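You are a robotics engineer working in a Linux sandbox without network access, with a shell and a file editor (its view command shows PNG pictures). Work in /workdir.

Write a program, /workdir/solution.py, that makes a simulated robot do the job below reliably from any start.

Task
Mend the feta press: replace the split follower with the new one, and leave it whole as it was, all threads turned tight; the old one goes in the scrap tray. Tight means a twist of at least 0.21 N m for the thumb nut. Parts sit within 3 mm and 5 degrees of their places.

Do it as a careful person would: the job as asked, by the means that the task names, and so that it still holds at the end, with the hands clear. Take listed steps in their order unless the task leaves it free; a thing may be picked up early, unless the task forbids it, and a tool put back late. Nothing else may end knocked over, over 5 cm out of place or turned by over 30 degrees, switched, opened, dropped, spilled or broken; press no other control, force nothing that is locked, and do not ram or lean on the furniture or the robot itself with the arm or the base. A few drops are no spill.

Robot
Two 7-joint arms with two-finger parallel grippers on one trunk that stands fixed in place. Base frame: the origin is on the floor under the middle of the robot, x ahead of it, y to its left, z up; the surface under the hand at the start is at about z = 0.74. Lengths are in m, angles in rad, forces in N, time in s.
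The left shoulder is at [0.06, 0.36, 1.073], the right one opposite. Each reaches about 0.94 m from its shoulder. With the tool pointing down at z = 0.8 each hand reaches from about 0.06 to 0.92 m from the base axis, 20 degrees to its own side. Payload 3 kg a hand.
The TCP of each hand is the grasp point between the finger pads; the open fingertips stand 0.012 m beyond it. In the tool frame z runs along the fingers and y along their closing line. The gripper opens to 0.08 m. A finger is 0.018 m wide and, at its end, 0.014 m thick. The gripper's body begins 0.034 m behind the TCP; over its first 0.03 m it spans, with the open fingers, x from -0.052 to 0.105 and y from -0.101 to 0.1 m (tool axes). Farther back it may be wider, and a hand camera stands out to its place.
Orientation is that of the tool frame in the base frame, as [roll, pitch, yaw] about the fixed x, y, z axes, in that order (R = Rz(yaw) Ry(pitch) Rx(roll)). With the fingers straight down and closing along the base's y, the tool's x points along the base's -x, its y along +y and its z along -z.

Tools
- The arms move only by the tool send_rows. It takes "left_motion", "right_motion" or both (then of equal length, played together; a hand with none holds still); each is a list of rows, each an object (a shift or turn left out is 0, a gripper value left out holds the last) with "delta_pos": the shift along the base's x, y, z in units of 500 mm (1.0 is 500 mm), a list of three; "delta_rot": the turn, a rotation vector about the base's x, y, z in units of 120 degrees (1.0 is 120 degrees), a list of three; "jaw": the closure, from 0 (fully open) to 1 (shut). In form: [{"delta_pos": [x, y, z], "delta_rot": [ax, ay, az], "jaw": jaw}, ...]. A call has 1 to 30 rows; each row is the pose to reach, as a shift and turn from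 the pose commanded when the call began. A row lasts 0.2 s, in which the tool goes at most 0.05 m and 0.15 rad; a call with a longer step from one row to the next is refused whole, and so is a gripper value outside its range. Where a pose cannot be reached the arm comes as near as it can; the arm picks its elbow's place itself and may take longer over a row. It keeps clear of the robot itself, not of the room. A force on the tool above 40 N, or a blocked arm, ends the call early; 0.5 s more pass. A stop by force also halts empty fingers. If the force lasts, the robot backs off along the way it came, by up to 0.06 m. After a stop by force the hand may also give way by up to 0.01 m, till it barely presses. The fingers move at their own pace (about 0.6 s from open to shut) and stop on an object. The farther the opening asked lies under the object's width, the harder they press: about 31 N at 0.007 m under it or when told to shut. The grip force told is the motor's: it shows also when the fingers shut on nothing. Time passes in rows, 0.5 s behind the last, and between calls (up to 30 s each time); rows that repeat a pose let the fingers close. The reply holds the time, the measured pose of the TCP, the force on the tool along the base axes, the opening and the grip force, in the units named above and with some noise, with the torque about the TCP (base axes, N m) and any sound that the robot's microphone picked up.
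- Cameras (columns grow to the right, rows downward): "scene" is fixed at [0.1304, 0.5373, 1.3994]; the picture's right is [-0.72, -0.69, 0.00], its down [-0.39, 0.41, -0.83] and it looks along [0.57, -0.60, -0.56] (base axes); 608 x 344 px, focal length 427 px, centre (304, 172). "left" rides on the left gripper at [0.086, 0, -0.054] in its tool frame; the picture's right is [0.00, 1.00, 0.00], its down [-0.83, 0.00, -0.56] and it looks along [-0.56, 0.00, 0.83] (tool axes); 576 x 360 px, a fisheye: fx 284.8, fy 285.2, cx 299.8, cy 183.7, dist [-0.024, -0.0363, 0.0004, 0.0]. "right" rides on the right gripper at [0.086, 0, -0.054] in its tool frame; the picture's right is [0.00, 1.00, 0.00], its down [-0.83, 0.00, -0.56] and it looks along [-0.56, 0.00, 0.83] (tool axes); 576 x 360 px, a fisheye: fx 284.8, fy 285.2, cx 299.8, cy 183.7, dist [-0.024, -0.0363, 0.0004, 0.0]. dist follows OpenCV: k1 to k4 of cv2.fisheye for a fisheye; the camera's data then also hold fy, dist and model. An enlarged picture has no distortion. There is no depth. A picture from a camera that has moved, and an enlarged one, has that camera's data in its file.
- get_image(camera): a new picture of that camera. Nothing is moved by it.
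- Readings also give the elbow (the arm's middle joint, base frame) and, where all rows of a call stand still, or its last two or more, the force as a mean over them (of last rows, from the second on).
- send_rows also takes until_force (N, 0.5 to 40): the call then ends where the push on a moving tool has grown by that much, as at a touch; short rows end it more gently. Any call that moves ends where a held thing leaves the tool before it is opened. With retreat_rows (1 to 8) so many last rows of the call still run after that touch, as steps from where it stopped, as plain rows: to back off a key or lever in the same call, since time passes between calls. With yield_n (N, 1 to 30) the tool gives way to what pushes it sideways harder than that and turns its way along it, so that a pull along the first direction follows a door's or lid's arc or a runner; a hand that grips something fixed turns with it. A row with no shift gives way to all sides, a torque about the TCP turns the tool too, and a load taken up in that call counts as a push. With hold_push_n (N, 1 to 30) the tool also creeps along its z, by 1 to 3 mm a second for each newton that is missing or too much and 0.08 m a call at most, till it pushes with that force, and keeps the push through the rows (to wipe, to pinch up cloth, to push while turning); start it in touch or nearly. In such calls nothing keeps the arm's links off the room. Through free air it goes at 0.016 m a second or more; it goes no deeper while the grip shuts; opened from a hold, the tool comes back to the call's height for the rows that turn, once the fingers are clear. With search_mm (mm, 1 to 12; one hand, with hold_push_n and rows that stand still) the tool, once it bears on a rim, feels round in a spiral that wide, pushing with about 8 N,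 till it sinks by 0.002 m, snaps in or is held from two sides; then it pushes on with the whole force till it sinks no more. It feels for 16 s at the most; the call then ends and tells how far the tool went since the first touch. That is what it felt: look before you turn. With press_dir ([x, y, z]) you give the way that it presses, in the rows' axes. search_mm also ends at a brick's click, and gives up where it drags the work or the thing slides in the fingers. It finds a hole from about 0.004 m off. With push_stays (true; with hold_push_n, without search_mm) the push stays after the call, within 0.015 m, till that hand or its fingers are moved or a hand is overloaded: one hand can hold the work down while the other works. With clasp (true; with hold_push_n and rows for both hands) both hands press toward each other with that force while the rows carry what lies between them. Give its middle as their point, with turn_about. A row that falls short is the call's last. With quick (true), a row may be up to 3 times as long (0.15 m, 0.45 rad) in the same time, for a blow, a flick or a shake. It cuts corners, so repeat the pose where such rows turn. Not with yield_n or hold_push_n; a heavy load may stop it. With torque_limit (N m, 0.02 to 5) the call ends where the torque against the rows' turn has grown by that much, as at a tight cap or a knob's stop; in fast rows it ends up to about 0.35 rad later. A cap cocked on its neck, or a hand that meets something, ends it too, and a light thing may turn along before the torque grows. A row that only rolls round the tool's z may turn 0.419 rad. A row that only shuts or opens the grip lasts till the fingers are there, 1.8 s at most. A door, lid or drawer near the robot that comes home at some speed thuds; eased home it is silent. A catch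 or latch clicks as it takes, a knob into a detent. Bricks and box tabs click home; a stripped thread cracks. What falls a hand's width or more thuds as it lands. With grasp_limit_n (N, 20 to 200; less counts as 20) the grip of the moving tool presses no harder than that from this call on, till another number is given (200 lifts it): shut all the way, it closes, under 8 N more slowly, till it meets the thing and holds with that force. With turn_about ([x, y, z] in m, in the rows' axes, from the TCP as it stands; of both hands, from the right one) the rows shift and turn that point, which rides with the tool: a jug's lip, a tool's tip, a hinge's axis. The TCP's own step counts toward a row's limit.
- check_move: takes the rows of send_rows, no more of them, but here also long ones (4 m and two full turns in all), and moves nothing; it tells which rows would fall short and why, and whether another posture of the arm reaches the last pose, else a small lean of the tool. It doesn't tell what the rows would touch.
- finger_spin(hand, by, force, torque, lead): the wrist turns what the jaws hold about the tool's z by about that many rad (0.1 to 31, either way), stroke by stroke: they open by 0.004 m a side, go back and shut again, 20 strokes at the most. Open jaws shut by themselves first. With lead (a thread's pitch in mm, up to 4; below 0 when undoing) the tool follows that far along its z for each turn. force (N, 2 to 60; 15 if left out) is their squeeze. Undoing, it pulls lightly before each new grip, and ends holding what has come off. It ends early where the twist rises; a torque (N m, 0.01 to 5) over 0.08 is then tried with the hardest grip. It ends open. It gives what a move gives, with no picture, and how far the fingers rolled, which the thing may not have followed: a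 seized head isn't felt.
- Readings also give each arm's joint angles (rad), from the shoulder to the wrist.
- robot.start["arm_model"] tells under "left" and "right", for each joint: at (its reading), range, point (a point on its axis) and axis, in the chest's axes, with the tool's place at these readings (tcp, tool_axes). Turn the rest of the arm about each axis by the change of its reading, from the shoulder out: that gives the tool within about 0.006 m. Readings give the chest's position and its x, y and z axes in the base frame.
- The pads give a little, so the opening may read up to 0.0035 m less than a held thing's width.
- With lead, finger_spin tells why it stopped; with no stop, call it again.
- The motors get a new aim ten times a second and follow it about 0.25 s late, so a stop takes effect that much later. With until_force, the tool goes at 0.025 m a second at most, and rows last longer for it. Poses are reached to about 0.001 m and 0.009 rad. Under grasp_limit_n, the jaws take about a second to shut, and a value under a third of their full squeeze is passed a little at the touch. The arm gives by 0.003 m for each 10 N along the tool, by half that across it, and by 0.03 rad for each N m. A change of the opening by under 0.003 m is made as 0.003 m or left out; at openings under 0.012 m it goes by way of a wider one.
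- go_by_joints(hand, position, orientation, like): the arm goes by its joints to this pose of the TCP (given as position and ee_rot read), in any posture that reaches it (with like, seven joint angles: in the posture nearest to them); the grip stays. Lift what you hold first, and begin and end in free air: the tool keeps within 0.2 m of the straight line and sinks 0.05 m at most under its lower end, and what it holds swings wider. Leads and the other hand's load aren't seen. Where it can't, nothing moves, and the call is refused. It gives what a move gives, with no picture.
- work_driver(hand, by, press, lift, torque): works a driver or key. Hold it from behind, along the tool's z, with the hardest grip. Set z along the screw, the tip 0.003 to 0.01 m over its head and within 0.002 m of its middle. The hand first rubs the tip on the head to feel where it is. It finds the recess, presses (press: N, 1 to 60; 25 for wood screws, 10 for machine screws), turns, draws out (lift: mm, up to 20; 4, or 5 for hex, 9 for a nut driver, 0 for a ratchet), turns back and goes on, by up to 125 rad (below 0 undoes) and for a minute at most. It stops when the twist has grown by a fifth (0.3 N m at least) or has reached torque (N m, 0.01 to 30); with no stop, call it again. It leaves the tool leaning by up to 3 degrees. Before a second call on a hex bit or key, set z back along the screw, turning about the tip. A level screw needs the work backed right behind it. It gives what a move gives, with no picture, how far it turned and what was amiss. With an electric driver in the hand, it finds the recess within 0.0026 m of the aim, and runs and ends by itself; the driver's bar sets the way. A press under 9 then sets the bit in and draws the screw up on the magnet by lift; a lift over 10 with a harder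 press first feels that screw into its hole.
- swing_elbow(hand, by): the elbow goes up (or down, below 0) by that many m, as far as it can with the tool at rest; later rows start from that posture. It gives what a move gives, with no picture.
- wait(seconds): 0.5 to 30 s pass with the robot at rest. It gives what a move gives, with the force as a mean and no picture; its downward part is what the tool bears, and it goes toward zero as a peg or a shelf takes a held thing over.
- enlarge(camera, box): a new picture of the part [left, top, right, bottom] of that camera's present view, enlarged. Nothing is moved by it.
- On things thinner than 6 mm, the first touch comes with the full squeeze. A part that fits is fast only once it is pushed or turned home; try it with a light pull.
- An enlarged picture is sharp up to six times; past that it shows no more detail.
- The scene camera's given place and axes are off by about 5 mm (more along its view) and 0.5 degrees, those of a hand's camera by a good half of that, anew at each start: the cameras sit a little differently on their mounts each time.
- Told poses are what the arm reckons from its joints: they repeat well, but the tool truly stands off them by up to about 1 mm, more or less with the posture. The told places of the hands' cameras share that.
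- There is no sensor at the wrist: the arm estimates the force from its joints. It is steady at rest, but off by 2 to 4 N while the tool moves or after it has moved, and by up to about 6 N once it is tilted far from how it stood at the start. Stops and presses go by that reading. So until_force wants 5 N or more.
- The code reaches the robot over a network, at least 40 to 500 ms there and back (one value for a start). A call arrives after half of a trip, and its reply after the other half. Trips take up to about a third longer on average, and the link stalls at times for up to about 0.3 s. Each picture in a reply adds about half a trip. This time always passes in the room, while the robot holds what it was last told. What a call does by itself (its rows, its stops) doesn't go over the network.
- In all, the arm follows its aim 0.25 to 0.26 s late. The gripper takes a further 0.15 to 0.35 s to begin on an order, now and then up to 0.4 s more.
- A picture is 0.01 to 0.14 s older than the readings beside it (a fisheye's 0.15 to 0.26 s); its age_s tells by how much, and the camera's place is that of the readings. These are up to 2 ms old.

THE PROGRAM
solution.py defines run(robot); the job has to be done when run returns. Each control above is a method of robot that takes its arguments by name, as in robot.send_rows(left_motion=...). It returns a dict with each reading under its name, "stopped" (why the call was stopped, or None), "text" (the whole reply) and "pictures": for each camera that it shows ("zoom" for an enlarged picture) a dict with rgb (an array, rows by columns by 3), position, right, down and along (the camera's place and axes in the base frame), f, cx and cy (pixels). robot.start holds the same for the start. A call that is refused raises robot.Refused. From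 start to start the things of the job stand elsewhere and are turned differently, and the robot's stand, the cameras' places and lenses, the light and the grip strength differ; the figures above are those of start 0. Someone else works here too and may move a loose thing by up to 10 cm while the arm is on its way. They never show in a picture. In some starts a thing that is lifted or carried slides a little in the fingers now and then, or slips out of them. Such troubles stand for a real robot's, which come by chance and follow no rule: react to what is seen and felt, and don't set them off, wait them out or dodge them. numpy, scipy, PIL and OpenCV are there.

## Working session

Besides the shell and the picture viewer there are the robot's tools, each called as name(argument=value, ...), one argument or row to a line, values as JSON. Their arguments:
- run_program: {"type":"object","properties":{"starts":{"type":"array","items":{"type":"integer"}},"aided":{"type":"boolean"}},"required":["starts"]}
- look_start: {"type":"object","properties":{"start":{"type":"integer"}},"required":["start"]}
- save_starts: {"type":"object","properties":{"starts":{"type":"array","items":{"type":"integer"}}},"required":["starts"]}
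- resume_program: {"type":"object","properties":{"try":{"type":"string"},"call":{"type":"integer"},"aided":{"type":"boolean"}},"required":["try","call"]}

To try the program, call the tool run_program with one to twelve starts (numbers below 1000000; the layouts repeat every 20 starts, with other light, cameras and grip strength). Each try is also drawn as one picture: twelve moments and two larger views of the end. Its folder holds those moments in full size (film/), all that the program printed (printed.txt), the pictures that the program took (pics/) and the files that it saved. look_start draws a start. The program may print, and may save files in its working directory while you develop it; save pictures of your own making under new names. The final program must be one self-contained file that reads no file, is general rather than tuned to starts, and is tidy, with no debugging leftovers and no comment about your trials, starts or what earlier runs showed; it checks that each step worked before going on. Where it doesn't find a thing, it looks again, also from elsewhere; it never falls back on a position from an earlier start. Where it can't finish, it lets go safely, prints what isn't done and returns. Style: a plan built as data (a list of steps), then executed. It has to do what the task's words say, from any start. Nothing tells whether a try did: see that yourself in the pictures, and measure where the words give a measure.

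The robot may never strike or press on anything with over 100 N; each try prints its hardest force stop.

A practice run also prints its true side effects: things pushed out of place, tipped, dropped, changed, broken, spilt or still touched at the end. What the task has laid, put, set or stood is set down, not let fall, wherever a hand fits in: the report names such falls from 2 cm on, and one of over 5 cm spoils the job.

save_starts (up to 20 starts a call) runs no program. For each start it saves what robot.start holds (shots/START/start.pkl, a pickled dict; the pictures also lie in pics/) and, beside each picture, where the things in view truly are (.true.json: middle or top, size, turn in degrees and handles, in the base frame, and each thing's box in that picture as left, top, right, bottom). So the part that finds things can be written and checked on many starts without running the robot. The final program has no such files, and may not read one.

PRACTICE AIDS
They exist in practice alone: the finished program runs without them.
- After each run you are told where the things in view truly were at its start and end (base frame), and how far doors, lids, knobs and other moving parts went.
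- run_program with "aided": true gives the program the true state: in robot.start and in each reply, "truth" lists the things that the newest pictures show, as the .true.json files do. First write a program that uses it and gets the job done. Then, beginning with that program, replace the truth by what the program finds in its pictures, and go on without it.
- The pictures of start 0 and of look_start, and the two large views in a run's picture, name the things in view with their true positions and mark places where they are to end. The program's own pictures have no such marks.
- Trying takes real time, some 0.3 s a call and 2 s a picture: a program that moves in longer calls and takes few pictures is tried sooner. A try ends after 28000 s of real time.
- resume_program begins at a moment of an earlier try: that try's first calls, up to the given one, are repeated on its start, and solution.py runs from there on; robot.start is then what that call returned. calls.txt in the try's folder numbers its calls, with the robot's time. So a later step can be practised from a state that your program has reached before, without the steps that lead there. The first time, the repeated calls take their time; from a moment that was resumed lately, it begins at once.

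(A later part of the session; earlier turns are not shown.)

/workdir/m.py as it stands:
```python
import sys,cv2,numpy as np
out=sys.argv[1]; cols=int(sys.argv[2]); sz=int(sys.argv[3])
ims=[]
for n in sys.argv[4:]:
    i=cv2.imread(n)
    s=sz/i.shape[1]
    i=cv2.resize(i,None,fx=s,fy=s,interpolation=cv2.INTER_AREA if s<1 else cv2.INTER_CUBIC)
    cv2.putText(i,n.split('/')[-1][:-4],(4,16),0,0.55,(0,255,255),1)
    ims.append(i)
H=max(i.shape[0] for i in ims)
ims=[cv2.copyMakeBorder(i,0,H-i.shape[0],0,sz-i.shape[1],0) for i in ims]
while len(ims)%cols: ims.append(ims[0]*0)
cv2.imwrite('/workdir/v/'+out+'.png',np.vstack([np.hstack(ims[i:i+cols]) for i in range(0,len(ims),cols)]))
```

run_program(
  starts=[1,2,3,12,15,18],
  aided=true,
)

```text
start 1: the program ran to its end; ended at 188 s after 92 calls; force stops 0; side effects: none; picture: runs/009_start1/film.png
truly, at the start (base frame, m): press base middle [0.55, 0.136, 0.828], turned -89.0 degrees; cheese hoop middle [0.55, 0.136, 0.799], turned -89.0 degrees; new follower middle [0.574, -0.155, 0.794], turned -120.0 degrees; crossbar middle [0.55, 0.136, 0.867], turned -89.0 degrees; nylon spacer middle [0.549, 0.211, 0.885], turned -89.0 degrees; nylon spacer middle [0.551, 0.061, 0.885], turned -89.0 degrees; thumb nut middle [0.549, 0.211, 0.903], turned -89.0 degrees; thumb nut middle [0.551, 0.061, 0.903], turned -89.0 degrees; split follower middle [0.55, 0.136, 0.814], turned -89.0 degrees; feta scrap top [0.632, 0.324, 0.753], turned -90.0 degrees; press board middle [0.59, 0.069, 0.744], turned -90.0 degrees; scrap tray middle [0.632, 0.324, 0.761], turned -90.0 degrees
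truly, at the end (base frame, m): press base middle [0.551, 0.135, 0.828], turned -89.0 degrees; cheese hoop middle [0.551, 0.136, 0.799], turned -89.0 degrees; new follower middle [0.574, -0.155, 0.794], turned -120.0 degrees; crossbar middle [0.551, 0.136, 0.867], turned -89.0 degrees; nylon spacer middle [0.55, 0.21, 0.885], turned -90.0 degrees; nylon spacer middle [0.552, 0.061, 0.885], turned -82.0 degrees; thumb nut middle [0.55, 0.21, 0.903], turned -89.0 degrees; thumb nut middle [0.552, 0.06, 0.903], turned -122.0 degrees; split follower middle [0.551, 0.135, 0.814], turned -89.0 degrees; feta scrap top [0.632, 0.324, 0.753], turned -90.0 degrees; press board middle [0.591, 0.069, 0.744], turned -90.0 degrees; scrap tray middle [0.632, 0.324, 0.761], turned -90.0 degrees; press leaflet middle [0.865, 0.063, 0.873], turned -90.0 degrees
1.6, 0.0] Tz -0.08 w 0.0293 j1,7 0.639 0.976 nut [([0.552, 0.06, 0.908], -81.0, 0)] base [([0.551, 0.135, 0.828], -89.0)] None
do3 t 127.6 p [0.5521, 0.0607, 0.9138] F [0.4, 0.5, 0.1] Tz -0.15 w 0.0293 j1,7 0.653 0.969 nut [([0.552, 0.06, 0.907], 54.0, 0)] base [([0.551, 0.135, 0.828], -89.0)] None
do4 t 135.0 p [0.5517, 0.0606, 0.9131] F [-0.8, 2.2, -0.4] Tz -0.03 w 0.0293 j1,7 0.648 0.976 nut [([0.552, 0.06, 0.906], -172.0, 0)] base [([0.551, 0.135, 0.828], -89.0)] None
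do5 t 144.3 p [0.5516, 0.0607, 0.9117] F [0.1, 1.4, -0.6] Tz -0.1 w 0.0293 j1,7 0.642 0.976 nut [([0.552, 0.06, 0.906], -36.0, 0)] base [([0.551, 0.135, 0.828], -89.0)] None
do6 t 151.6 p [0.5515, 0.0609, 0.9117] F [1.1, 0.3, 0.3] Tz -0.13 w 0.0293 j1,7 0.656 0.969 nut [([0.552, 0.06, 0.905], 98.0, 0)] base [([0.551, 0.135, 0.828], -89.0)] None
do7 t 159.1 p [0.5515, 0.0606, 0.9102] F [0.1, -0.5, 0.7] Tz -0.04 w 0.0293 j1,7 0.651 0.977 nut [([0.552, 0.06, 0.904], -127.0, 0)] base [([0.551, 0.135, 0.828], -89.0)] None
do8 t 167.0 p [0.5517, 0.0608, 0.9094] F [-0.5, 1.1, -1.5] Tz -0.15 w 0.0293 j1,7 0.663 0.965 nut [([0.552, 0.06, 0.903], 9.0, 0)] base [([0.551, 0.135, 0.828], -89.0)] None
do9 t 173.7 p [0.5513, 0.0614, 0.909] F [-0.9, 3.2, -1.5] Tz 0.01 w 0.0293 j1,7 0.401 -0.592 nut [([0.551, 0.06, 0.903], -120.0, 0)] base [([0.551, 0.135, 0.828], -89.0)] stopped in row 9 (right hand): the torque grew by the amount asked; the commanded pose is 
free t 176.5 p [0.5519, 0.0604, 0.9092] F [-0.3, -0.9, -0.4] Tz -0.25 w 0.0425 j1,7 0.37 -0.771 nut [([0.551, 0.06, 0.903], -120.0, 0)] base [([0.551, 0.135, 0.828], -89.0)] None
tight t 180.8 p [0.5516, 0.0604, 0.9092] F [-0.2, 1.7, -1.1] Tz -0.37 w 0.0293 j1,7 0.4 -0.585 nut [([0.552, 0.06, 0.903], -121.0, 0)] base [([0.551, 0.135, 0.828], -89.0)] stopped in row 9 (right hand): the torque grew by the amount asked; the commanded pose is 
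open t 182.6 p [0.5516, 0.0604, 0.9093] F [0.1, 1.5, -1.2] Tz -0.07 w 0.0422 j1,7 0.398 -0.593 nut [([0.552, 0.06, 0.903], -121.0, 0)] base [([0.551, 0.135, 0.828], -89.0)] None
tight t 185.3 p [0.5516, 0.0605, 0.9092] F [0.4, 0.7, -0.7] Tz -0.32 w 0.0293 j1,7 0.403 -0.569 nut [([0.552, 0.06, 0.903], -122.0, 0)] base [([0.551, 0.135, 0.828], -89.0)] stopped in row 4 (right hand): the torque grew by the amount asked; the commanded pose is 
open t 187.2 p [0.5516, 0.0605, 0.9092] F [0.8, 0.5, -0.3] Tz -0.02 w 0.0422 j1,7 0.401 -0.578 nut [([0.552, 0.06, 0.903], -122.0, 0)] base [([0.551, 0.135, 0.828], -89.0)] None

start 2: the program ran to its end; ended at 125 s after 68 calls; force stops 0; side effects: none; picture: runs/009_start2/film.png
truly, at the start (base frame, m): press base middle [0.689, 0.029, 0.828], turned -95.0 degrees; cheese hoop middle [0.689, 0.029, 0.799], turned -95.0 degrees; new follower middle [0.678, -0.21, 0.794], turned 14.0 degrees; crossbar middle [0.689, 0.029, 0.867], turned -95.0 degrees; nylon spacer middle [0.695, 0.104, 0.885], turned -95.0 degrees; nylon spacer middle [0.683, -0.046, 0.885], turned -95.0 degrees; thumb nut middle [0.695, 0.104, 0.903], turned -95.0 degrees; thumb nut middle [0.683, -0.046, 0.903], turned -95.0 degrees; split follower middle [0.689, 0.029, 0.814], turned -95.0 degrees; feta scrap top [0.709, 0.235, 0.753], turned -88.0 degrees; press board middle [0.677, -0.021, 0.744], turned -88.0 degrees
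truly, at the end (base frame, m): press base middle [0.69, 0.03, 0.828], turned -95.0 degrees; cheese hoop middle [0.69, 0.03, 0.799], turned -95.0 degrees; new follower middle [0.678, -0.21, 0.794], turned 14.0 degrees; crossbar middle [0.69, 0.03, 0.867], turned -95.0 degrees; nylon spacer middle [0.696, 0.105, 0.885], turned -85.0 degrees; nylon spacer middle [0.684, -0.045, 0.885], turned -95.0 degrees; thumb nut middle [0.697, 0.104, 0.909], turned 101.0 degrees; thumb nut middle [0.683, -0.045, 0.903], turned -95.0 degrees; split follower middle [0.69, 0.03, 0.814], turned -95.0 degrees; feta scrap top [0.709, 0.235, 0.753], turned -88.0 degrees; scrap tray middle [0.709, 0.235, 0.761], turned -88.0 degrees; press board middle [0.678, -0.021, 0.744], turned -88.0 degrees; press leaflet middle [0.953, 0.011, 0.873], turned -90.0 degrees; red t-shirt middle [0.768, -0.515, 0.772], its own corners (two of the hem, then the upper outer ends) [[0.689, -0.52, 0.741], [0.761, -0.511, 0.741], [0.818, -0.614, 0.741], [0.713, -0.439, 0.741]], the middle of its top edge [0.852, -0.538, 0.745], 20% lying open
] F [0.6, -1.1, -1.6] Tz -0.5 w 0.0293 j1,7 0.422 1.127 nut [([0.696, 0.105, 0.919], -158.0, 0)] base [([0.69, 0.029, 0.828], -95.0)] None
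pull t 86.2 p [0.6964, 0.1042, 0.9299] F [0.6, -1.4, -1.2] Tz -0.46 w 0.0293 j1,7 0.422 1.127 nut [([0.696, 0.105, 0.923], -158.0, 0)] base [([0.69, 0.029, 0.828], -95.0)] None
up t 87.2 p [0.6965, 0.1039, 0.9492] F [1.3, -0.6, -0.3] Tz -0.13 w 0.0293 j1,7 0.422 1.129 nut [([0.697, 0.104, 0.942], -158.0, 0)] base [([0.69, 0.029, 0.828], -95.0)] None
wound t 88.7 p [0.6967, 0.104, 0.9494] F [1.1, 0.6, 0.8] Tz -0.25 w 0.0293 j1,7 0.433 1.206 nut [([0.697, 0.104, 0.942], -153.0, 0)] base [([0.69, 0.029, 0.828], -95.0)] None
STOP left t 93.1 p [0.6964, 0.1039, 0.9176] r [-3.14, -0.003, -2.292] F [1.3, -1.5, 0.9] w 0.0293 40.4 | stopped in row 14 (left hand): the force on the tool changed by as much as was asked; the commanded pose now lies on the row's line, as far along as the tool got
touch t 93.1 p [0.6964, 0.1039, 0.9176] F [1.3, -1.5, 0.9] Tz -0.06 w 0.0293 j1,7 0.433 1.204 nut [([0.696, 0.104, 0.91], -153.0, 0)] base [([0.69, 0.03, 0.828], -95.0)] stopped in row 14 (left hand): the force on the tool changed by as much as was asked; the 
do0 t 96.2 p [0.697, 0.1044, 0.9169] F [2.6, 1.4, -0.2] Tz -0.4 w 0.0295 j1,7 -0.127 -2.496 nut [([0.696, 0.104, 0.91], -22.0, 0)] base [([0.69, 0.03, 0.828], -95.0)] None
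do1 t 104.3 p [0.6966, 0.1046, 0.9161] F [0.0, -0.7, 0.3] Tz -0.24 w 0.0295 j1,7 0.03 -1.482 nut [([0.696, 0.104, 0.909], 176.0, 0)] base [([0.69, 0.03, 0.828], -95.0)] stopped in row 9 (left hand): the torque grew by the amount asked; the commanded pose is n
free t 106.9 p [0.6967, 0.1048, 0.9161] F [1.3, 0.0, 0.1] Tz -0.18 w 0.0424 j1,7 0.127 -0.836 nut [([0.696, 0.104, 0.909], 176.0, 0)] base [([0.69, 0.03, 0.828], -95.0)] None
tight t 114.3 p [0.6966, 0.1044, 0.9161] F [1.5, 0.8, 0.8] Tz -0.36 w 0.0293 j1,7 0.042 -1.393 nut [([0.697, 0.104, 0.909], 136.0, 0)] base [([0.69, 0.03, 0.828], -95.0)] None
open t 115.6 p [0.6966, 0.1043, 0.9161] F [1.4, 0.5, 0.6] Tz -0.37 w 0.0422 j1,7 0.044 -1.393 nut [([0.697, 0.104, 0.909], 136.0, 0)] base [([0.69, 0.03, 0.828], -95.0)] None
tight t 123.5 p [0.6966, 0.1044, 0.916] F [0.8, 0.1, 1.0] Tz -0.21 w 0.0293 j1,7 -0.04 -1.951 nut [([0.697, 0.104, 0.909], 101.0, 0)] base [([0.69, 0.03, 0.828], -95.0)] None
open t 125.0 p [0.6966, 0.1044, 0.916] F [0.9, 0.3, 0.8] Tz -0.2 w 0.0422 j1,7 -0.04 -1.951 nut [([0.697, 0.104, 0.909], 101.0, 0)] base [([0.69, 0.03, 0.828], -95.0)] None

start 3: the program ran to its end; ended at 187 s after 92 calls; force stops 0; side effects: none; picture: runs/009_start3/film.png
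truly, at the start (base frame, m): press base middle [0.651, 0.048, 0.828], turned -100.0 degrees; cheese hoop middle [0.651, 0.048, 0.799], turned -100.0 degrees; new follower middle [0.633, -0.145, 0.794], turned 31.0 degrees; crossbar middle [0.651, 0.048, 0.867], turned -100.0 degrees; nylon spacer middle [0.664, 0.122, 0.885], turned -100.0 degrees; nylon spacer middle [0.638, -0.026, 0.885], turned -100.0 degrees; thumb nut middle [0.664, 0.122, 0.903], turned -100.0 degrees; thumb nut middle [0.638, -0.026, 0.903], turned -100.0 degrees; split follower middle [0.651, 0.048, 0.814], turned -100.0 degrees; feta scrap top [0.649, 0.3, 0.753], turned -86.0 degrees; scrap tray middle [0.649, 0.3, 0.761], turned -86.0 degrees; press board middle [0.624, 0.043, 0.744], turned -86.0 degrees; red t-shirt middle [0.718, -0.466, 0.772], its own corners (two of the hem, then the upper outer ends) [[0.639, -0.47, 0.741], [0.711, -0.462, 0.741], [0.767, -0.564, 0.741], [0.663, -0.389, 0.741]], the middle of its top edge [0.802, -0.488, 0.745], 20% lying open
truly, at the end (base frame, m): press base middle [0.651, 0.047, 0.828], turned -100.0 degrees; cheese hoop middle [0.651, 0.047, 0.799], turned -100.0 degrees; new follower middle [0.633, -0.145, 0.794], turned 31.0 degrees; crossbar middle [0.651, 0.047, 0.867], turned -100.0 degrees; nylon spacer middle [0.664, 0.121, 0.885], turned -100.0 degrees; nylon spacer middle [0.637, -0.026, 0.885], turned -97.0 degrees; thumb nut middle [0.664, 0.121, 0.903], turned -100.0 degrees; thumb nut middle [0.637, -0.027, 0.903], turned -133.0 degrees; split follower middle [0.651, 0.047, 0.814], turned -100.0 degrees; feta scrap top [0.649, 0.3, 0.753], turned -86.0 degrees; press board middle [0.625, 0.043, 0.744], turned -86.0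 degrees; press leaflet middle [0.895, 0.026, 0.873], turned -90.0 degrees; scrap tray middle [0.649, 0.3, 0.761], turned -86.0 degrees
44 nut [([0.638, -0.026, 0.908], -90.0, 0)] base [([0.651, 0.048, 0.828], -100.0)] None
do3 t 130.1 p [0.6374, -0.0262, 0.9136] F [1.7, -2.3, 0.2] Tz -0.12 w 0.0293 j1,7 0.485 0.939 nut [([0.638, -0.026, 0.907], 45.0, 0)] base [([0.651, 0.048, 0.828], -100.0)] None
do4 t 137.7 p [0.638, -0.0265, 0.9131] F [1.1, 0.5, 0.9] Tz 0.02 w 0.0293 j1,7 0.494 0.929 nut [([0.638, -0.026, 0.906], -180.0, 0)] base [([0.651, 0.048, 0.828], -100.0)] None
do5 t 145.4 p [0.6378, -0.0262, 0.9118] F [2.9, -1.0, 0.0] Tz -0.1 w 0.0293 j1,7 0.482 0.937 nut [([0.638, -0.026, 0.906], -45.0, 0)] base [([0.651, 0.048, 0.828], -100.0)] None
do6 t 153.0 p [0.6376, -0.0262, 0.9108] F [2.6, -1.9, -0.4] Tz -0.06 w 0.0293 j1,7 0.496 0.935 nut [([0.638, -0.026, 0.905], 90.0, 0)] base [([0.651, 0.048, 0.828], -100.0)] None
do7 t 160.5 p [0.6378, -0.0259, 0.9099] F [1.6, -1.1, 0.3] Tz -0.14 w 0.0293 j1,7 0.501 0.929 nut [([0.638, -0.026, 0.904], -135.0, 0)] base [([0.651, 0.048, 0.828], -100.0)] None
do8 t 168.1 p [0.6376, -0.0263, 0.9093] F [1.0, 1.0, 0.3] Tz -0.1 w 0.0293 j1,7 0.483 0.934 nut [([0.638, -0.026, 0.903], 0.0, 0)] base [([0.651, 0.048, 0.828], -100.0)] None
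do9 t 175.5 p [0.6375, -0.0251, 0.9093] F [1.9, 4.0, 0.1] Tz -0.21 w 0.0293 j1,7 0.244 -0.595 nut [([0.637, -0.026, 0.903], -131.0, 0)] base [([0.651, 0.047, 0.828], -101.0)] stopped in row 9 (right hand): the torque grew by the amount asked; the commanded pose is 
free t 177.9 p [0.6383, -0.027, 0.9096] F [2.4, -1.8, -0.9] Tz -0.22 w 0.0425 j1,7 0.213 -0.777 nut [([0.637, -0.026, 0.903], -131.0, 0)] base [([0.651, 0.047, 0.828], -101.0)] None
tight t 181.4 p [0.6378, -0.0267, 0.9093] F [1.0, -1.0, 0.7] Tz -0.21 w 0.0293 j1,7 0.248 -0.565 nut [([0.637, -0.027, 0.903], -133.0, 0)] base [([0.651, 0.047, 0.828], -100.0)] stopped in row 10 (right hand): the torque grew by the amount asked; the commanded pose is
open t 182.9 p [0.6378, -0.0267, 0.9093] F [0.9, -0.9, 0.8] Tz -0.2 w 0.0421 j1,7 0.248 -0.565 nut [([0.637, -0.027, 0.903], -133.0, 0)] base [([0.651, 0.047, 0.828], -100.0)] None
tight t 184.9 p [0.6378, -0.0265, 0.9093] F [0.8, 0.0, 1.1] Tz -0.29 w 0.0293 j1,7 0.25 -0.559 nut [([0.637, -0.027, 0.903], -132.0, 0)] base [([0.651, 0.047, 0.828], -100.0)] stopped in row 3 (right hand): the torque grew by the amount asked; the commanded pose is 
open t 186.5 p [0.6378, -0.0265, 0.9093] F [0.7, -0.2, 1.1] Tz -0.16 w 0.0421 j1,7 0.25 -0.56 nut [([0.637, -0.027, 0.903], -133.0, 0)] base [([0.651, 0.047, 0.828], -100.0)] None

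start 12: the program ran to its end; ended at 186 s after 89 calls; force stops 0; side effects: none; picture: runs/009_start12/film.png
truly, at the start (base frame, m): press base middle [0.604, 0.161, 0.828], turned -83.0 degrees; cheese hoop middle [0.604, 0.161, 0.799], turned -83.0 degrees; new follower middle [0.659, -0.058, 0.794], turned -10.0 degrees; crossbar middle [0.604, 0.161, 0.867], turned -83.0 degrees; nylon spacer middle [0.595, 0.236, 0.885], turned -83.0 degrees; nylon spacer middle [0.613, 0.087, 0.885], turned -83.0 degrees; thumb nut middle [0.595, 0.236, 0.903], turned -83.0 degrees; thumb nut middle [0.613, 0.087, 0.903], turned -83.0 degrees; split follower middle [0.604, 0.161, 0.814], turned -83.0 degrees; feta scrap top [0.591, 0.347, 0.753], turned -85.0 degrees; scrap tray middle [0.591, 0.347, 0.761], turned -85.0 degrees; press board middle [0.571, 0.09, 0.744], turned -85.0 degrees
truly, at the end (base frame, m): press base middle [0.604, 0.162, 0.828], turned -83.0 degrees; cheese hoop middle [0.605, 0.163, 0.799], turned -83.0 degrees; new follower middle [0.659, -0.058, 0.794], turned -10.0 degrees; crossbar middle [0.605, 0.163, 0.867], turned -83.0 degrees; nylon spacer middle [0.596, 0.237, 0.885], turned -42.0 degrees; nylon spacer middle [0.614, 0.088, 0.885], turned -83.0 degrees; thumb nut middle [0.595, 0.237, 0.903], turned 82.0 degrees; thumb nut middle [0.614, 0.088, 0.903], turned -83.0 degrees; split follower middle [0.604, 0.163, 0.814], turned -83.0 degrees; feta scrap top [0.591, 0.347, 0.753], turned -85.0 degrees; scrap tray middle [0.591, 0.347, 0.761], turned -85.0 degrees; press board middle [0.572, 0.09, 0.744], turned -85.0 degrees; press leaflet middle [0.847, 0.001, 0.873], turned -90.0 degrees; red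 t-shirt middle [0.668, -0.466, 0.772], its own corners (two of the hem, then the upper outer ends) [[0.589, -0.47, 0.741], [0.661, -0.462, 0.741], [0.717, -0.564, 0.741], [0.613, -0.389, 0.741]], the middle of its top edge [0.752, -0.488, 0.745], 20% lying open
z -0.18 w 0.0295 j1,7 -0.141 -2.67 nut [([0.595, 0.237, 0.91], 31.0, 0)] base [([0.604, 0.162, 0.828], -83.0)] None
do1 t 108.9 p [0.5952, 0.2363, 0.9152] F [5.9, 4.8, 1.1] Tz -0.26 w 0.0295 j1,7 -0.161 -2.669 nut [([0.595, 0.237, 0.909], 166.0, 0)] base [([0.604, 0.162, 0.828], -83.0)] None
do2 t 116.7 p [0.5954, 0.2365, 0.9141] F [1.5, 4.4, 1.6] Tz -0.35 w 0.0295 j1,7 -0.176 -2.67 nut [([0.595, 0.237, 0.908], -59.0, 0)] base [([0.604, 0.162, 0.828], -83.0)] None
do3 t 124.5 p [0.5947, 0.2362, 0.914] F [1.9, 2.4, 1.7] Tz -0.18 w 0.0295 j1,7 -0.185 -2.665 nut [([0.595, 0.237, 0.907], 75.0, 0)] base [([0.604, 0.162, 0.828], -83.0)] None
do4 t 133.7 p [0.5949, 0.2363, 0.9128] F [0.3, 3.8, 1.5] Tz -0.24 w 0.0295 j1,7 -0.131 -2.674 nut [([0.595, 0.237, 0.906], -149.0, 0)] base [([0.604, 0.162, 0.828], -83.0)] None
do5 t 141.4 p [0.5953, 0.2363, 0.9122] F [0.8, 2.2, 1.3] Tz -0.26 w 0.0295 j1,7 -0.157 -2.674 nut [([0.595, 0.237, 0.906], -14.0, 0)] base [([0.604, 0.162, 0.828], -83.0)] None
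do6 t 149.2 p [0.5954, 0.2362, 0.9113] F [1.7, 4.5, 0.1] Tz -0.3 w 0.0295 j1,7 -0.175 -2.665 nut [([0.595, 0.237, 0.905], 120.0, 0)] base [([0.604, 0.162, 0.828], -83.0)] None
do7 t 157.4 p [0.595, 0.2364, 0.9105] F [2.8, 2.4, 0.6] Tz -0.43 w 0.0295 j1,7 -0.185 -2.655 nut [([0.595, 0.237, 0.904], -104.0, 0)] base [([0.604, 0.162, 0.828], -83.0)] None
do8 t 164.6 p [0.5947, 0.2365, 0.9105] F [2.9, 1.4, 1.4] Tz -0.33 w 0.0295 j1,7 0.065 -0.628 nut [([0.595, 0.237, 0.904], 151.0, 0)] base [([0.604, 0.162, 0.828], -83.0)] stopped in row 7 (left hand): the torque grew by the amount asked; the commanded pose is n
free t 167.3 p [0.5947, 0.2364, 0.9106] F [1.8, 2.2, -0.1] Tz -0.4 w 0.0425 j1,7 0.045 -0.78 nut [([0.595, 0.237, 0.904], 151.0, 0)] base [([0.604, 0.162, 0.828], -83.0)] None
tight t 175.1 p [0.5949, 0.2366, 0.9105] F [1.5, 3.5, 1.6] Tz -0.31 w 0.0306 j1,7 -0.026 -1.36 nut [([0.595, 0.237, 0.904], 116.0, 0)] base [([0.604, 0.162, 0.828], -83.0)] None
open t 176.9 p [0.5949, 0.2366, 0.9105] F [1.4, 3.2, 1.5] Tz -0.31 w 0.0425 j1,7 -0.026 -1.36 nut [([0.595, 0.237, 0.904], 116.0, 0)] base [([0.604, 0.162, 0.828], -83.0)] None
tight t 183.9 p [0.5951, 0.2365, 0.9104] F [1.9, 0.7, 1.1] Tz -0.29 w 0.0302 j1,7 -0.099 -1.936 nut [([0.595, 0.237, 0.903], 82.0, 0)] base [([0.604, 0.162, 0.828], -83.0)] None
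open t 185.6 p [0.5951, 0.2366, 0.9104] F [2.0, 1.4, 1.0] Tz -0.31 w 0.0425 j1,7 -0.099 -1.936 nut [([0.595, 0.237, 0.903], 82.0, 0)] base [([0.604, 0.162, 0.828], -83.0)] None

start 15: the program ran to its end; ended at 140 s after 77 calls; force stops 1, the hardest at 40 N; side effects: none; picture: runs/009_start15/film.png
truly, at the start (base frame, m): press base middle [0.579, -0.124, 0.828], turned -104.0 degrees; cheese hoop middle [0.579, -0.124, 0.799], turned -104.0 degrees; new follower middle [0.59, -0.341, 0.794], turned -154.0 degrees; crossbar middle [0.579, -0.124, 0.867], turned -104.0 degrees; nylon spacer middle [0.597, -0.052, 0.885], turned -104.0 degrees; nylon spacer middle [0.561, -0.197, 0.885], turned -104.0 degrees; thumb nut middle [0.597, -0.052, 0.903], turned -104.0 degrees; thumb nut middle [0.561, -0.197, 0.903], turned -104.0 degrees; split follower middle [0.579, -0.124, 0.814], turned -104.0 degrees; feta scrap top [0.615, 0.108, 0.753], turned -88.0 degrees; press board middle [0.584, -0.148, 0.744], turned -88.0 degrees; scrap tray middle [0.615, 0.108, 0.761], turned -88.0 degrees; press leaflet middle [0.849, -0.125, 0.873], turned -93.0 degrees
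truly, at the end (base frame, m): press base middle [0.579, -0.125, 0.828], turned -104.0 degrees; cheese hoop middle [0.581, -0.125, 0.799], turned -104.0 degrees; new follower middle [0.59, -0.341, 0.794], turned -154.0 degrees; crossbar middle [0.579, -0.125, 0.867], turned -104.0 degrees; nylon spacer middle [0.598, -0.053, 0.885], turned -105.0 degrees; nylon spacer middle [0.559, -0.198, 0.885], turned -92.0 degrees; thumb nut middle [0.597, -0.053, 0.903], turned -104.0 degrees; thumb nut middle [0.608, -0.208, 0.777], turned -102.0 degrees; split follower middle [0.579, -0.125, 0.814], turned -104.0 degrees; feta scrap top [0.615, 0.108, 0.753], turned -88.0 degrees; press board middle [0.584, -0.148, 0.744], turned -88.0 degrees; press leaflet middle [0.849, -0.125, 0.873], turned -93.0 degrees; scrap tray middle [0.615, 0.108, 0.761], turned -88.0 degrees
7 -0.12 -2.782 nut [([0.558, -0.196, 0.943], -157.0, 0)] base [([0.579, -0.125, 0.828], -104.0)] None
STOP right t 89.5 p [0.561, -0.197, 0.922] r [3.142, 0.002, 0.005] F [-1.0, 0.4, 0.8] w 0.0292 31.0 | stopped in row 8 (right hand): the force on the tool changed by as much as was asked; the commanded pose now lies on the row's line, as far along as the tool got
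touch t 89.5 p [0.561, -0.197, 0.922] F [-1.0, 0.4, 0.8] Tz 0.2 w 0.0292 j1,7 -0.113 -2.752 nut [([0.559, -0.196, 0.915], -157.0, 0)] base [([0.579, -0.125, 0.828], -104.0)] stopped in row 8 (right hand): the force on the tool changed by as much as was asked; the 
do0 t 92.4 p [0.5609, -0.1974, 0.922] F [1.2, -0.3, 0.4] Tz 0.05 w 0.0292 j1,7 0.243 1.166 nut [([0.562, -0.198, 0.915], -25.0, 0)] base [([0.579, -0.125, 0.828], -104.0)] None
do1 t 100.4 p [0.5605, -0.1968, 0.921] F [-1.2, -0.3, -0.4] Tz 0.05 w 0.0 j1,7 0.25 1.187 nut [([0.608, -0.208, 0.777], -102.0, 0)] base [([0.579, -0.125, 0.828], -104.0)] None
do2 t 108.3 p [0.5609, -0.1965, 0.9201] F [-0.7, 0.1, 0.2] Tz -0.12 w 0.0 j1,7 0.257 1.187 nut [([0.608, -0.208, 0.777], -102.0, 0)] base [([0.579, -0.125, 0.828], -104.0)] None
do3 t 116.2 p [0.5604, -0.1969, 0.9198] F [0.6, -1.0, 2.9] Tz -0.02 w 0.0 j1,7 0.26 1.19 nut [([0.608, -0.208, 0.777], -102.0, 0)] base [([0.579, -0.125, 0.828], -104.0)] None
do4 t 123.6 p [0.5604, -0.1974, 0.9197] F [-1.0, 2.4, 0.7] Tz 0.02 w 0.0 j1,7 0.134 -0.23 nut [([0.608, -0.208, 0.777], -102.0, 0)] base [([0.579, -0.125, 0.828], -104.0)] stopped in row 9 (right hand): the force on the tool passed its limit at 40 N (the reading
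free t 126.5 p [0.5611, -0.1978, 0.9194] F [0.1, 1.5, -0.3] Tz 0.15 w 0.0415 j1,7 0.084 -0.775 nut [([0.608, -0.208, 0.777], -102.0, 0)] base [([0.579, -0.125, 0.828], -104.0)] None
tight t 131.8 p [0.5611, -0.1974, 0.92] F [0.6, 1.1, -0.8] Tz 0.02 w 0.0 j1,7 0.138 -0.183 nut [([0.608, -0.208, 0.777], -102.0, 0)] base [([0.579, -0.125, 0.828], -104.0)] None
open t 133.3 p [0.5611, -0.1973, 0.92] F [0.6, 1.0, -0.8] Tz 0.02 w 0.0418 j1,7 0.138 -0.185 nut [([0.608, -0.208, 0.777], -102.0, 0)] base [([0.579, -0.125, 0.828], -104.0)] None
tight t 138.8 p [0.561, -0.1973, 0.9201] F [0.2, 0.3, -1.6] Tz 0.08 w 0.0 j1,7 0.192 0.41 nut [([0.608, -0.208, 0.777], -102.0, 0)] base [([0.579, -0.125, 0.828], -104.0)] None
open t 140.3 p [0.5612, -0.1973, 0.9199] F [0.3, -0.3, -1.5] Tz 0.08 w 0.0422 j1,7 0.192 0.41 nut [([0.608, -0.208, 0.777], -102.0, 0)] base [([0.579, -0.125, 0.828], -104.0)] None

start 18: the program ran to its end; ended at 171 s after 92 calls; force stops 0; side effects: none; picture: runs/009_start18/film.png
truly, at the start (base frame, m): press base middle [0.63, 0.034, 0.828], turned -114.0 degrees; cheese hoop middle [0.63, 0.034, 0.799], turned -114.0 degrees; new follower middle [0.65, -0.252, 0.794], turned -14.0 degrees; crossbar middle [0.63, 0.034, 0.867], turned -114.0 degrees; nylon spacer middle [0.66, 0.103, 0.885], turned -114.0 degrees; nylon spacer middle [0.6, -0.034, 0.885], turned -114.0 degrees; thumb nut middle [0.66, 0.103, 0.903], turned -114.0 degrees; thumb nut middle [0.6, -0.034, 0.903], turned -114.0 degrees; split follower middle [0.63, 0.034, 0.814], turned -114.0 degrees; feta scrap top [0.681, 0.246, 0.753], turned -91.0 degrees; press board middle [0.638, -0.008, 0.744], turned -91.0 degrees; red t-shirt middle [0.718,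 -0.515, 0.772], its own corners (two of the hem, then the upper outer ends) [[0.639, -0.52, 0.741], [0.711, -0.511, 0.741], [0.768, -0.614, 0.741], [0.663, -0.439, 0.741]], the middle of its top edge [0.802, -0.538, 0.745], 20% lying open; scrap tray middle [0.681, 0.246, 0.761], turned -91.0 degrees; press leaflet middle [0.895, -0.022, 0.873], turned -91.0 degrees
truly, at the end (base frame, m): press base middle [0.63, 0.034, 0.828], turned -114.0 degrees; cheese hoop middle [0.63, 0.034, 0.799], turned -114.0 degrees; new follower middle [0.65, -0.252, 0.794], turned -14.0 degrees; crossbar middle [0.63, 0.034, 0.867], turned -114.0 degrees; nylon spacer middle [0.66, 0.103, 0.885], turned -114.0 degrees; nylon spacer middle [0.6, -0.034, 0.885], turned -132.0 degrees; thumb nut middle [0.66, 0.103, 0.903], turned -114.0 degrees; thumb nut middle [0.6, -0.034, 0.903], turned -132.0 degrees; split follower middle [0.63, 0.034, 0.814], turned -114.0 degrees; feta scrap top [0.681, 0.246, 0.753], turned -91.0 degrees; press board middle [0.638, -0.008, 0.744], turned -91.0 degrees; press leaflet middle [0.895, -0.022, 0.873], turned -91.0 degrees; scrap tray middle [0.681, 0.246, 0.761], turned -91.0 degrees
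, 1.7] Tz -0.06 w 0.0293 j1,7 0.429 0.969 nut [([0.6, -0.034, 0.908], -90.0, 0)] base [([0.63, 0.034, 0.828], -114.0)] None
do3 t 115.1 p [0.5996, -0.0338, 0.9135] F [1.4, -0.1, -1.1] Tz 0.05 w 0.0293 j1,7 0.435 0.972 nut [([0.6, -0.034, 0.907], 45.0, 0)] base [([0.63, 0.034, 0.828], -114.0)] None
do4 t 122.9 p [0.5999, -0.0341, 0.9124] F [0.7, -1.5, -0.1] Tz 0.06 w 0.0293 j1,7 0.435 0.97 nut [([0.6, -0.034, 0.906], -180.0, 0)] base [([0.63, 0.034, 0.828], -114.0)] None
do5 t 131.3 p [0.5997, -0.0342, 0.9118] F [0.1, -0.3, 1.1] Tz 0.19 w 0.0293 j1,7 0.438 0.97 nut [([0.6, -0.034, 0.906], -45.0, 0)] base [([0.63, 0.034, 0.828], -114.0)] None
do6 t 139.1 p [0.5999, -0.0344, 0.9109] F [0.8, -2.1, 0.1] Tz 0.11 w 0.0293 j1,7 0.442 0.969 nut [([0.6, -0.034, 0.905], 90.0, 0)] base [([0.63, 0.034, 0.828], -114.0)] None
do7 t 146.5 p [0.5999, -0.0343, 0.9103] F [1.0, -0.3, -1.1] Tz 0.08 w 0.0293 j1,7 0.442 0.97 nut [([0.6, -0.034, 0.904], -135.0, 0)] base [([0.63, 0.034, 0.828], -114.0)] None
do8 t 154.5 p [0.5994, -0.034, 0.9094] F [0.1, -1.1, -1.3] Tz 0.07 w 0.0293 j1,7 0.457 0.96 nut [([0.6, -0.034, 0.903], 0.0, 0)] base [([0.63, 0.034, 0.828], -114.0)] None
do9 t 161.3 p [0.5995, -0.0343, 0.9089] F [1.2, -2.8, 0.4] Tz 0.27 w 0.0293 j1,7 0.19 -0.588 nut [([0.6, -0.034, 0.903], -129.0, 0)] base [([0.63, 0.034, 0.828], -114.0)] stopped in row 8 (right hand): the torque grew by the amount asked; the commanded pose is 
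free t 163.4 p [0.5997, -0.0344, 0.909] F [1.5, -0.6, 0.4] Tz 0.04 w 0.0426 j1,7 0.161 -0.771 nut [([0.6, -0.034, 0.903], -129.0, 0)] base [([0.63, 0.034, 0.828], -114.0)] None
tight t 166.4 p [0.5997, -0.0346, 0.9088] F [1.2, -1.2, -0.1] Tz -0.17 w 0.0293 j1,7 0.19 -0.588 nut [([0.6, -0.034, 0.903], -130.0, 0)] base [([0.63, 0.034, 0.828], -114.0)] stopped in row 9 (right hand): the torque grew by the amount asked; the commanded pose is 
open t 167.7 p [0.5997, -0.0346, 0.9088] F [1.3, -1.0, -0.4] Tz 0.11 w 0.0422 j1,7 0.188 -0.597 nut [([0.6, -0.034, 0.903], -130.0, 0)] base [([0.63, 0.034, 0.828], -114.0)] None
tight t 169.8 p [0.5997, -0.0344, 0.9088] F [1.0, -0.9, -0.4] Tz 0.04 w 0.0293 j1,7 0.197 -0.548 nut [([0.6, -0.034, 0.903], -132.0, 0)] base [([0.63, 0.034, 0.828], -114.0)] stopped in row 4 (right hand): the torque grew by the amount asked; the commanded pose is 
open t 171.2 p [0.5997, -0.0344, 0.9088] F [0.8, -1.0, -0.5] Tz 0.01 w 0.0422 j1,7 0.197 -0.548 nut [([0.6, -0.034, 0.903], -132.0, 0)] base [([0.63, 0.034, 0.828], -114.0)] None
```

```bash
cd /workdir; for s in 15 2 18; do echo $s; grep -E "^(wound|undo(0|1|7|8|9|10) |pull|up|touch)" runs/009_start$s/printed.txt | sed -e 's/j1,7 [-0-9. ]*//' -e 's/stopped in.*//' -e 's/ None//' -e 's/[][()]//g'| cut -c1-170; done
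```

```text
15
wound t 6.0 p 0.5606, -0.197, 0.9603 F 0.4, 0.7, 0.0 Tz 0.15 w 0.0459 nut 0.561, -0.197, 0.903, -104.0, 0 base 0.579, -0.124, 0.828, -104.0
undo0 t 11.0 p 0.5613, -0.1981, 0.9096 F 3.2, -4.0, -1.5 Tz 0.12 w 0.0292 nut 0.561, -0.198, 0.904, 111.0, 0 base 0.579, -0.125, 0.828, -104.0
undo1 t 17.9 p 0.5618, -0.1984, 0.9103 F 3.4, 0.2, -1.3 Tz -0.04 w 0.0292 nut 0.561, -0.198, 0.904, -23.0, 0 base 0.579, -0.125, 0.828, -104.0
undo7 t 59.5 p 0.5622, -0.1984, 0.9156 F 3.0, -3.3, -1.4 Tz 0.03 w 0.0292 nut 0.561, -0.198, 0.909, -113.0, 0 base 0.579, -0.125, 0.828, -104.0
undo8 t 66.6 p 0.5618, -0.1983, 0.9162 F 4.6, -0.7, -0.8 Tz 0.06 w 0.0292 nut 0.561, -0.198, 0.91, 112.0, 0 base 0.579, -0.125, 0.828, -104.0
undo9 t 73.5 p 0.562, -0.1981, 0.9169 F 3.2, -0.9, 0.2 Tz 0.14 w 0.0292 nut 0.561, -0.198, 0.91, -24.0, 0 base 0.579, -0.125, 0.828, -104.0
undo10 t 80.4 p 0.562, -0.1985, 0.9176 F 2.2, -2.0, -1.0 Tz 0.05 w 0.0292 nut 0.56, -0.198, 0.911, -159.0, 1 base 0.579, -0.125, 0.828, -104.0
pull t 81.7 p 0.5615, -0.1972, 0.9221 F -0.7, 0.6, -3.6 Tz 0.04 w 0.0292 nut 0.559, -0.196, 0.915, -159.0, 1 base 0.579, -0.125, 0.828, -104.0
pull t 83.1 p 0.5605, -0.1968, 0.9261 F 0.5, 0.3, -3.5 Tz -0.1 w 0.0292 nut 0.559, -0.196, 0.919, -159.0, 1 base 0.579, -0.125, 0.828, -104.0
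pull t 84.4 p 0.561, -0.1968, 0.9304 F 0.3, 0.6, -2.8 Tz -0.05 w 0.0292 nut 0.559, -0.196, 0.924, -159.0, 1 base 0.579, -0.125, 0.828, -104.0
up t 85.3 p 0.5605, -0.1971, 0.9497 F -2.3, 0.6, -2.2 Tz 0.04 w 0.0292 nut 0.559, -0.196, 0.943, -159.0, 0 base 0.579, -0.125, 0.828, -104.0
wound t 86.4 p 0.5603, -0.1971, 0.9496 F -1.0, 0.5, -1.5 Tz 0.02 w 0.0292 nut 0.558, -0.196, 0.943, -157.0, 0 base 0.579, -0.125, 0.828, -104.0
touch t 89.5 p 0.561, -0.197, 0.922 F -1.0, 0.4, 0.8 Tz 0.2 w 0.0292 nut 0.559, -0.196, 0.915, -157.0, 0 base 0.579, -0.125, 0.828, -104.0 
2
wound t 7.8 p 0.6965, 0.1035, 0.9602 F 0.4, -0.6, 1.1 Tz -0.18 w 0.046 nut 0.695, 0.104, 0.903, -95.0, 0 base 0.689, 0.029, 0.828, -95.0
undo0 t 13.2 p 0.6948, 0.1022, 0.9094 F -4.9, -0.8, -0.5 Tz -0.2 w 0.0293 nut 0.696, 0.104, 0.904, 112.0, 0 base 0.69, 0.029, 0.828, -95.0
undo1 t 20.8 p 0.6958, 0.1039, 0.9104 F -3.5, -3.2, -0.3 Tz -0.04 w 0.0293 nut 0.696, 0.104, 0.904, -24.0, 0 base 0.69, 0.029, 0.828, -95.0
undo7 t 61.3 p 0.6962, 0.1036, 0.9158 F 0.7, -0.9, 0.7 Tz -0.14 w 0.0293 nut 0.696, 0.104, 0.909, -114.0, 0 base 0.69, 0.029, 0.828, -95.0
undo8 t 68.0 p 0.6962, 0.1039, 0.9165 F 1.3, -0.7, 1.0 Tz 0.0 w 0.0293 nut 0.696, 0.104, 0.91, 111.0, 0 base 0.69, 0.029, 0.828, -95.0
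undo9 t 74.5 p 0.6967, 0.1044, 0.9171 F 1.2, -0.8, 0.7 Tz -0.2 w 0.0293 nut 0.696, 0.104, 0.91, -24.0, 0 base 0.69, 0.029, 0.828, -95.0
undo10 t 81.5 p 0.6964, 0.1039, 0.9175 F -0.5, -1.2, 0.6 Tz -0.22 w 0.0293 nut 0.697, 0.104, 0.91, -158.0, 0 base 0.69, 0.029, 0.828, -95.0
pull t 83.0 p 0.6963, 0.1042, 0.9219 F 0.5, -0.9, -2.0 Tz -0.32 w 0.0293 nut 0.696, 0.105, 0.914, -158.0, 0 base 0.69, 0.029, 0.828, -95.0
pull t 84.7 p 0.6961, 0.1043, 0.9257 F 0.6, -1.1, -1.6 Tz -0.5 w 0.0293 nut 0.696, 0.105, 0.919, -158.0, 0 base 0.69, 0.029, 0.828, -95.0
pull t 86.2 p 0.6964, 0.1042, 0.9299 F 0.6, -1.4, -1.2 Tz -0.46 w 0.0293 nut 0.696, 0.105, 0.923, -158.0, 0 base 0.69, 0.029, 0.828, -95.0
up t 87.2 p 0.6965, 0.1039, 0.9492 F 1.3, -0.6, -0.3 Tz -0.13 w 0.0293 nut 0.697, 0.104, 0.942, -158.0, 0 base 0.69, 0.029, 0.828, -95.0
wound t 88.7 p 0.6967, 0.104, 0.9494 F 1.1, 0.6, 0.8 Tz -0.25 w 0.0293 nut 0.697, 0.104, 0.942, -153.0, 0 base 0.69, 0.029, 0.828, -95.0
touch t 93.1 p 0.6964, 0.1039, 0.9176 F 1.3, -1.5, 0.9 Tz -0.06 w 0.0293 nut 0.696, 0.104, 0.91, -153.0, 0 base 0.69, 0.03, 0.828, -95.0 
18
wound t 5.6 p 0.6008, -0.0339, 0.9605 F 1.3, -1.0, 0.0 Tz 0.11 w 0.046 nut 0.6, -0.034, 0.903, -114.0, 0 base 0.63, 0.034, 0.828, -114.0
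undo0 t 10.7 p 0.5996, -0.034, 0.9095 F 0.8, -1.2, 1.1 Tz 0.1 w 0.0308 nut 0.6, -0.034, 0.904, 116.0, 0 base 0.63, 0.035, 0.828, -114.0
undo1 t 17.8 p 0.5992, -0.0342, 0.9111 F 0.6, -0.7, -1.0 Tz 0.14 w 0.0304 nut 0.6, -0.034, 0.904, -14.0, 0 base 0.63, 0.034, 0.828, -114.0
undo7 t 59.4 p 0.5994, -0.0342, 0.9155 F 1.5, -1.3, 0.8 Tz 0.16 w 0.0293 nut 0.6, -0.034, 0.909, -98.0, 0 base 0.63, 0.034, 0.828, -114.0
undo8 t 66.5 p 0.5992, -0.0341, 0.9162 F -0.1, -0.4, 0.7 Tz 0.13 w 0.0293 nut 0.6, -0.034, 0.91, 127.0, 0 base 0.63, 0.034, 0.828, -114.0
undo9 t 73.8 p 0.5998, -0.0343, 0.9165 F -0.2, -1.0, 0.8 Tz 0.01 w 0.0293 nut 0.6, -0.034, 0.91, -8.0, 0 base 0.63, 0.034, 0.828, -114.0
undo10 t 80.9 p 0.5995, -0.0342, 0.9172 F -1.8, -0.9, 1.9 Tz 0.06 w 0.0293 nut 0.6, -0.034, 0.911, -143.0, 0 base 0.63, 0.034, 0.828, -114.0
pull t 82.3 p 0.5996, -0.0342, 0.9214 F 0.7, -0.7, 0.3 Tz 0.05 w 0.0293 nut 0.6, -0.034, 0.915, -143.0, 0 base 0.63, 0.034, 0.828, -114.0
pull t 83.6 p 0.5993, -0.0344, 0.9255 F 1.0, -0.6, -0.5 Tz -0.03 w 0.0293 nut 0.6, -0.034, 0.919, -143.0, 0 base 0.63, 0.034, 0.828, -114.0
pull t 85.0 p 0.5993, -0.0345, 0.9299 F 0.3, -0.5, -0.2 Tz -0.02 w 0.0293 nut 0.6, -0.034, 0.923, -143.0, 0 base 0.63, 0.034, 0.828, -114.0
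up t 85.9 p 0.5998, -0.0341, 0.9492 F 1.3, -1.5, -1.4 Tz 0.11 w 0.0293 nut 0.6, -0.034, 0.943, -143.0, 0 base 0.63, 0.034, 0.828, -114.0
wound t 87.0 p 0.5999, -0.0339, 0.9495 F 1.4, -0.6, -0.4 Tz -0.01 w 0.0293 nut 0.6, -0.034, 0.943, -130.0, 0 base 0.63, 0.034, 0.828, -114.0
touch t 90.6 p 0.5991, -0.0342, 0.9169 F 0.6, -0.7, 1.0 Tz 0.12 w 0.0293 nut 0.6, -0.034, 0.91, -130.0, 0 base 0.63, 0.034, 0.828, -114.0 
```

```bash
cd /workdir; python3 m.py a 5 380 runs/008_start12/{003*,005*,006*,020*,021*,026*,031*,038*,040*,043*,047*,052*,053*,062*,063*}.jpg runs/008_start18/{003*,012*,021*,038*,052*}.jpg
```

```text
(no output)
```

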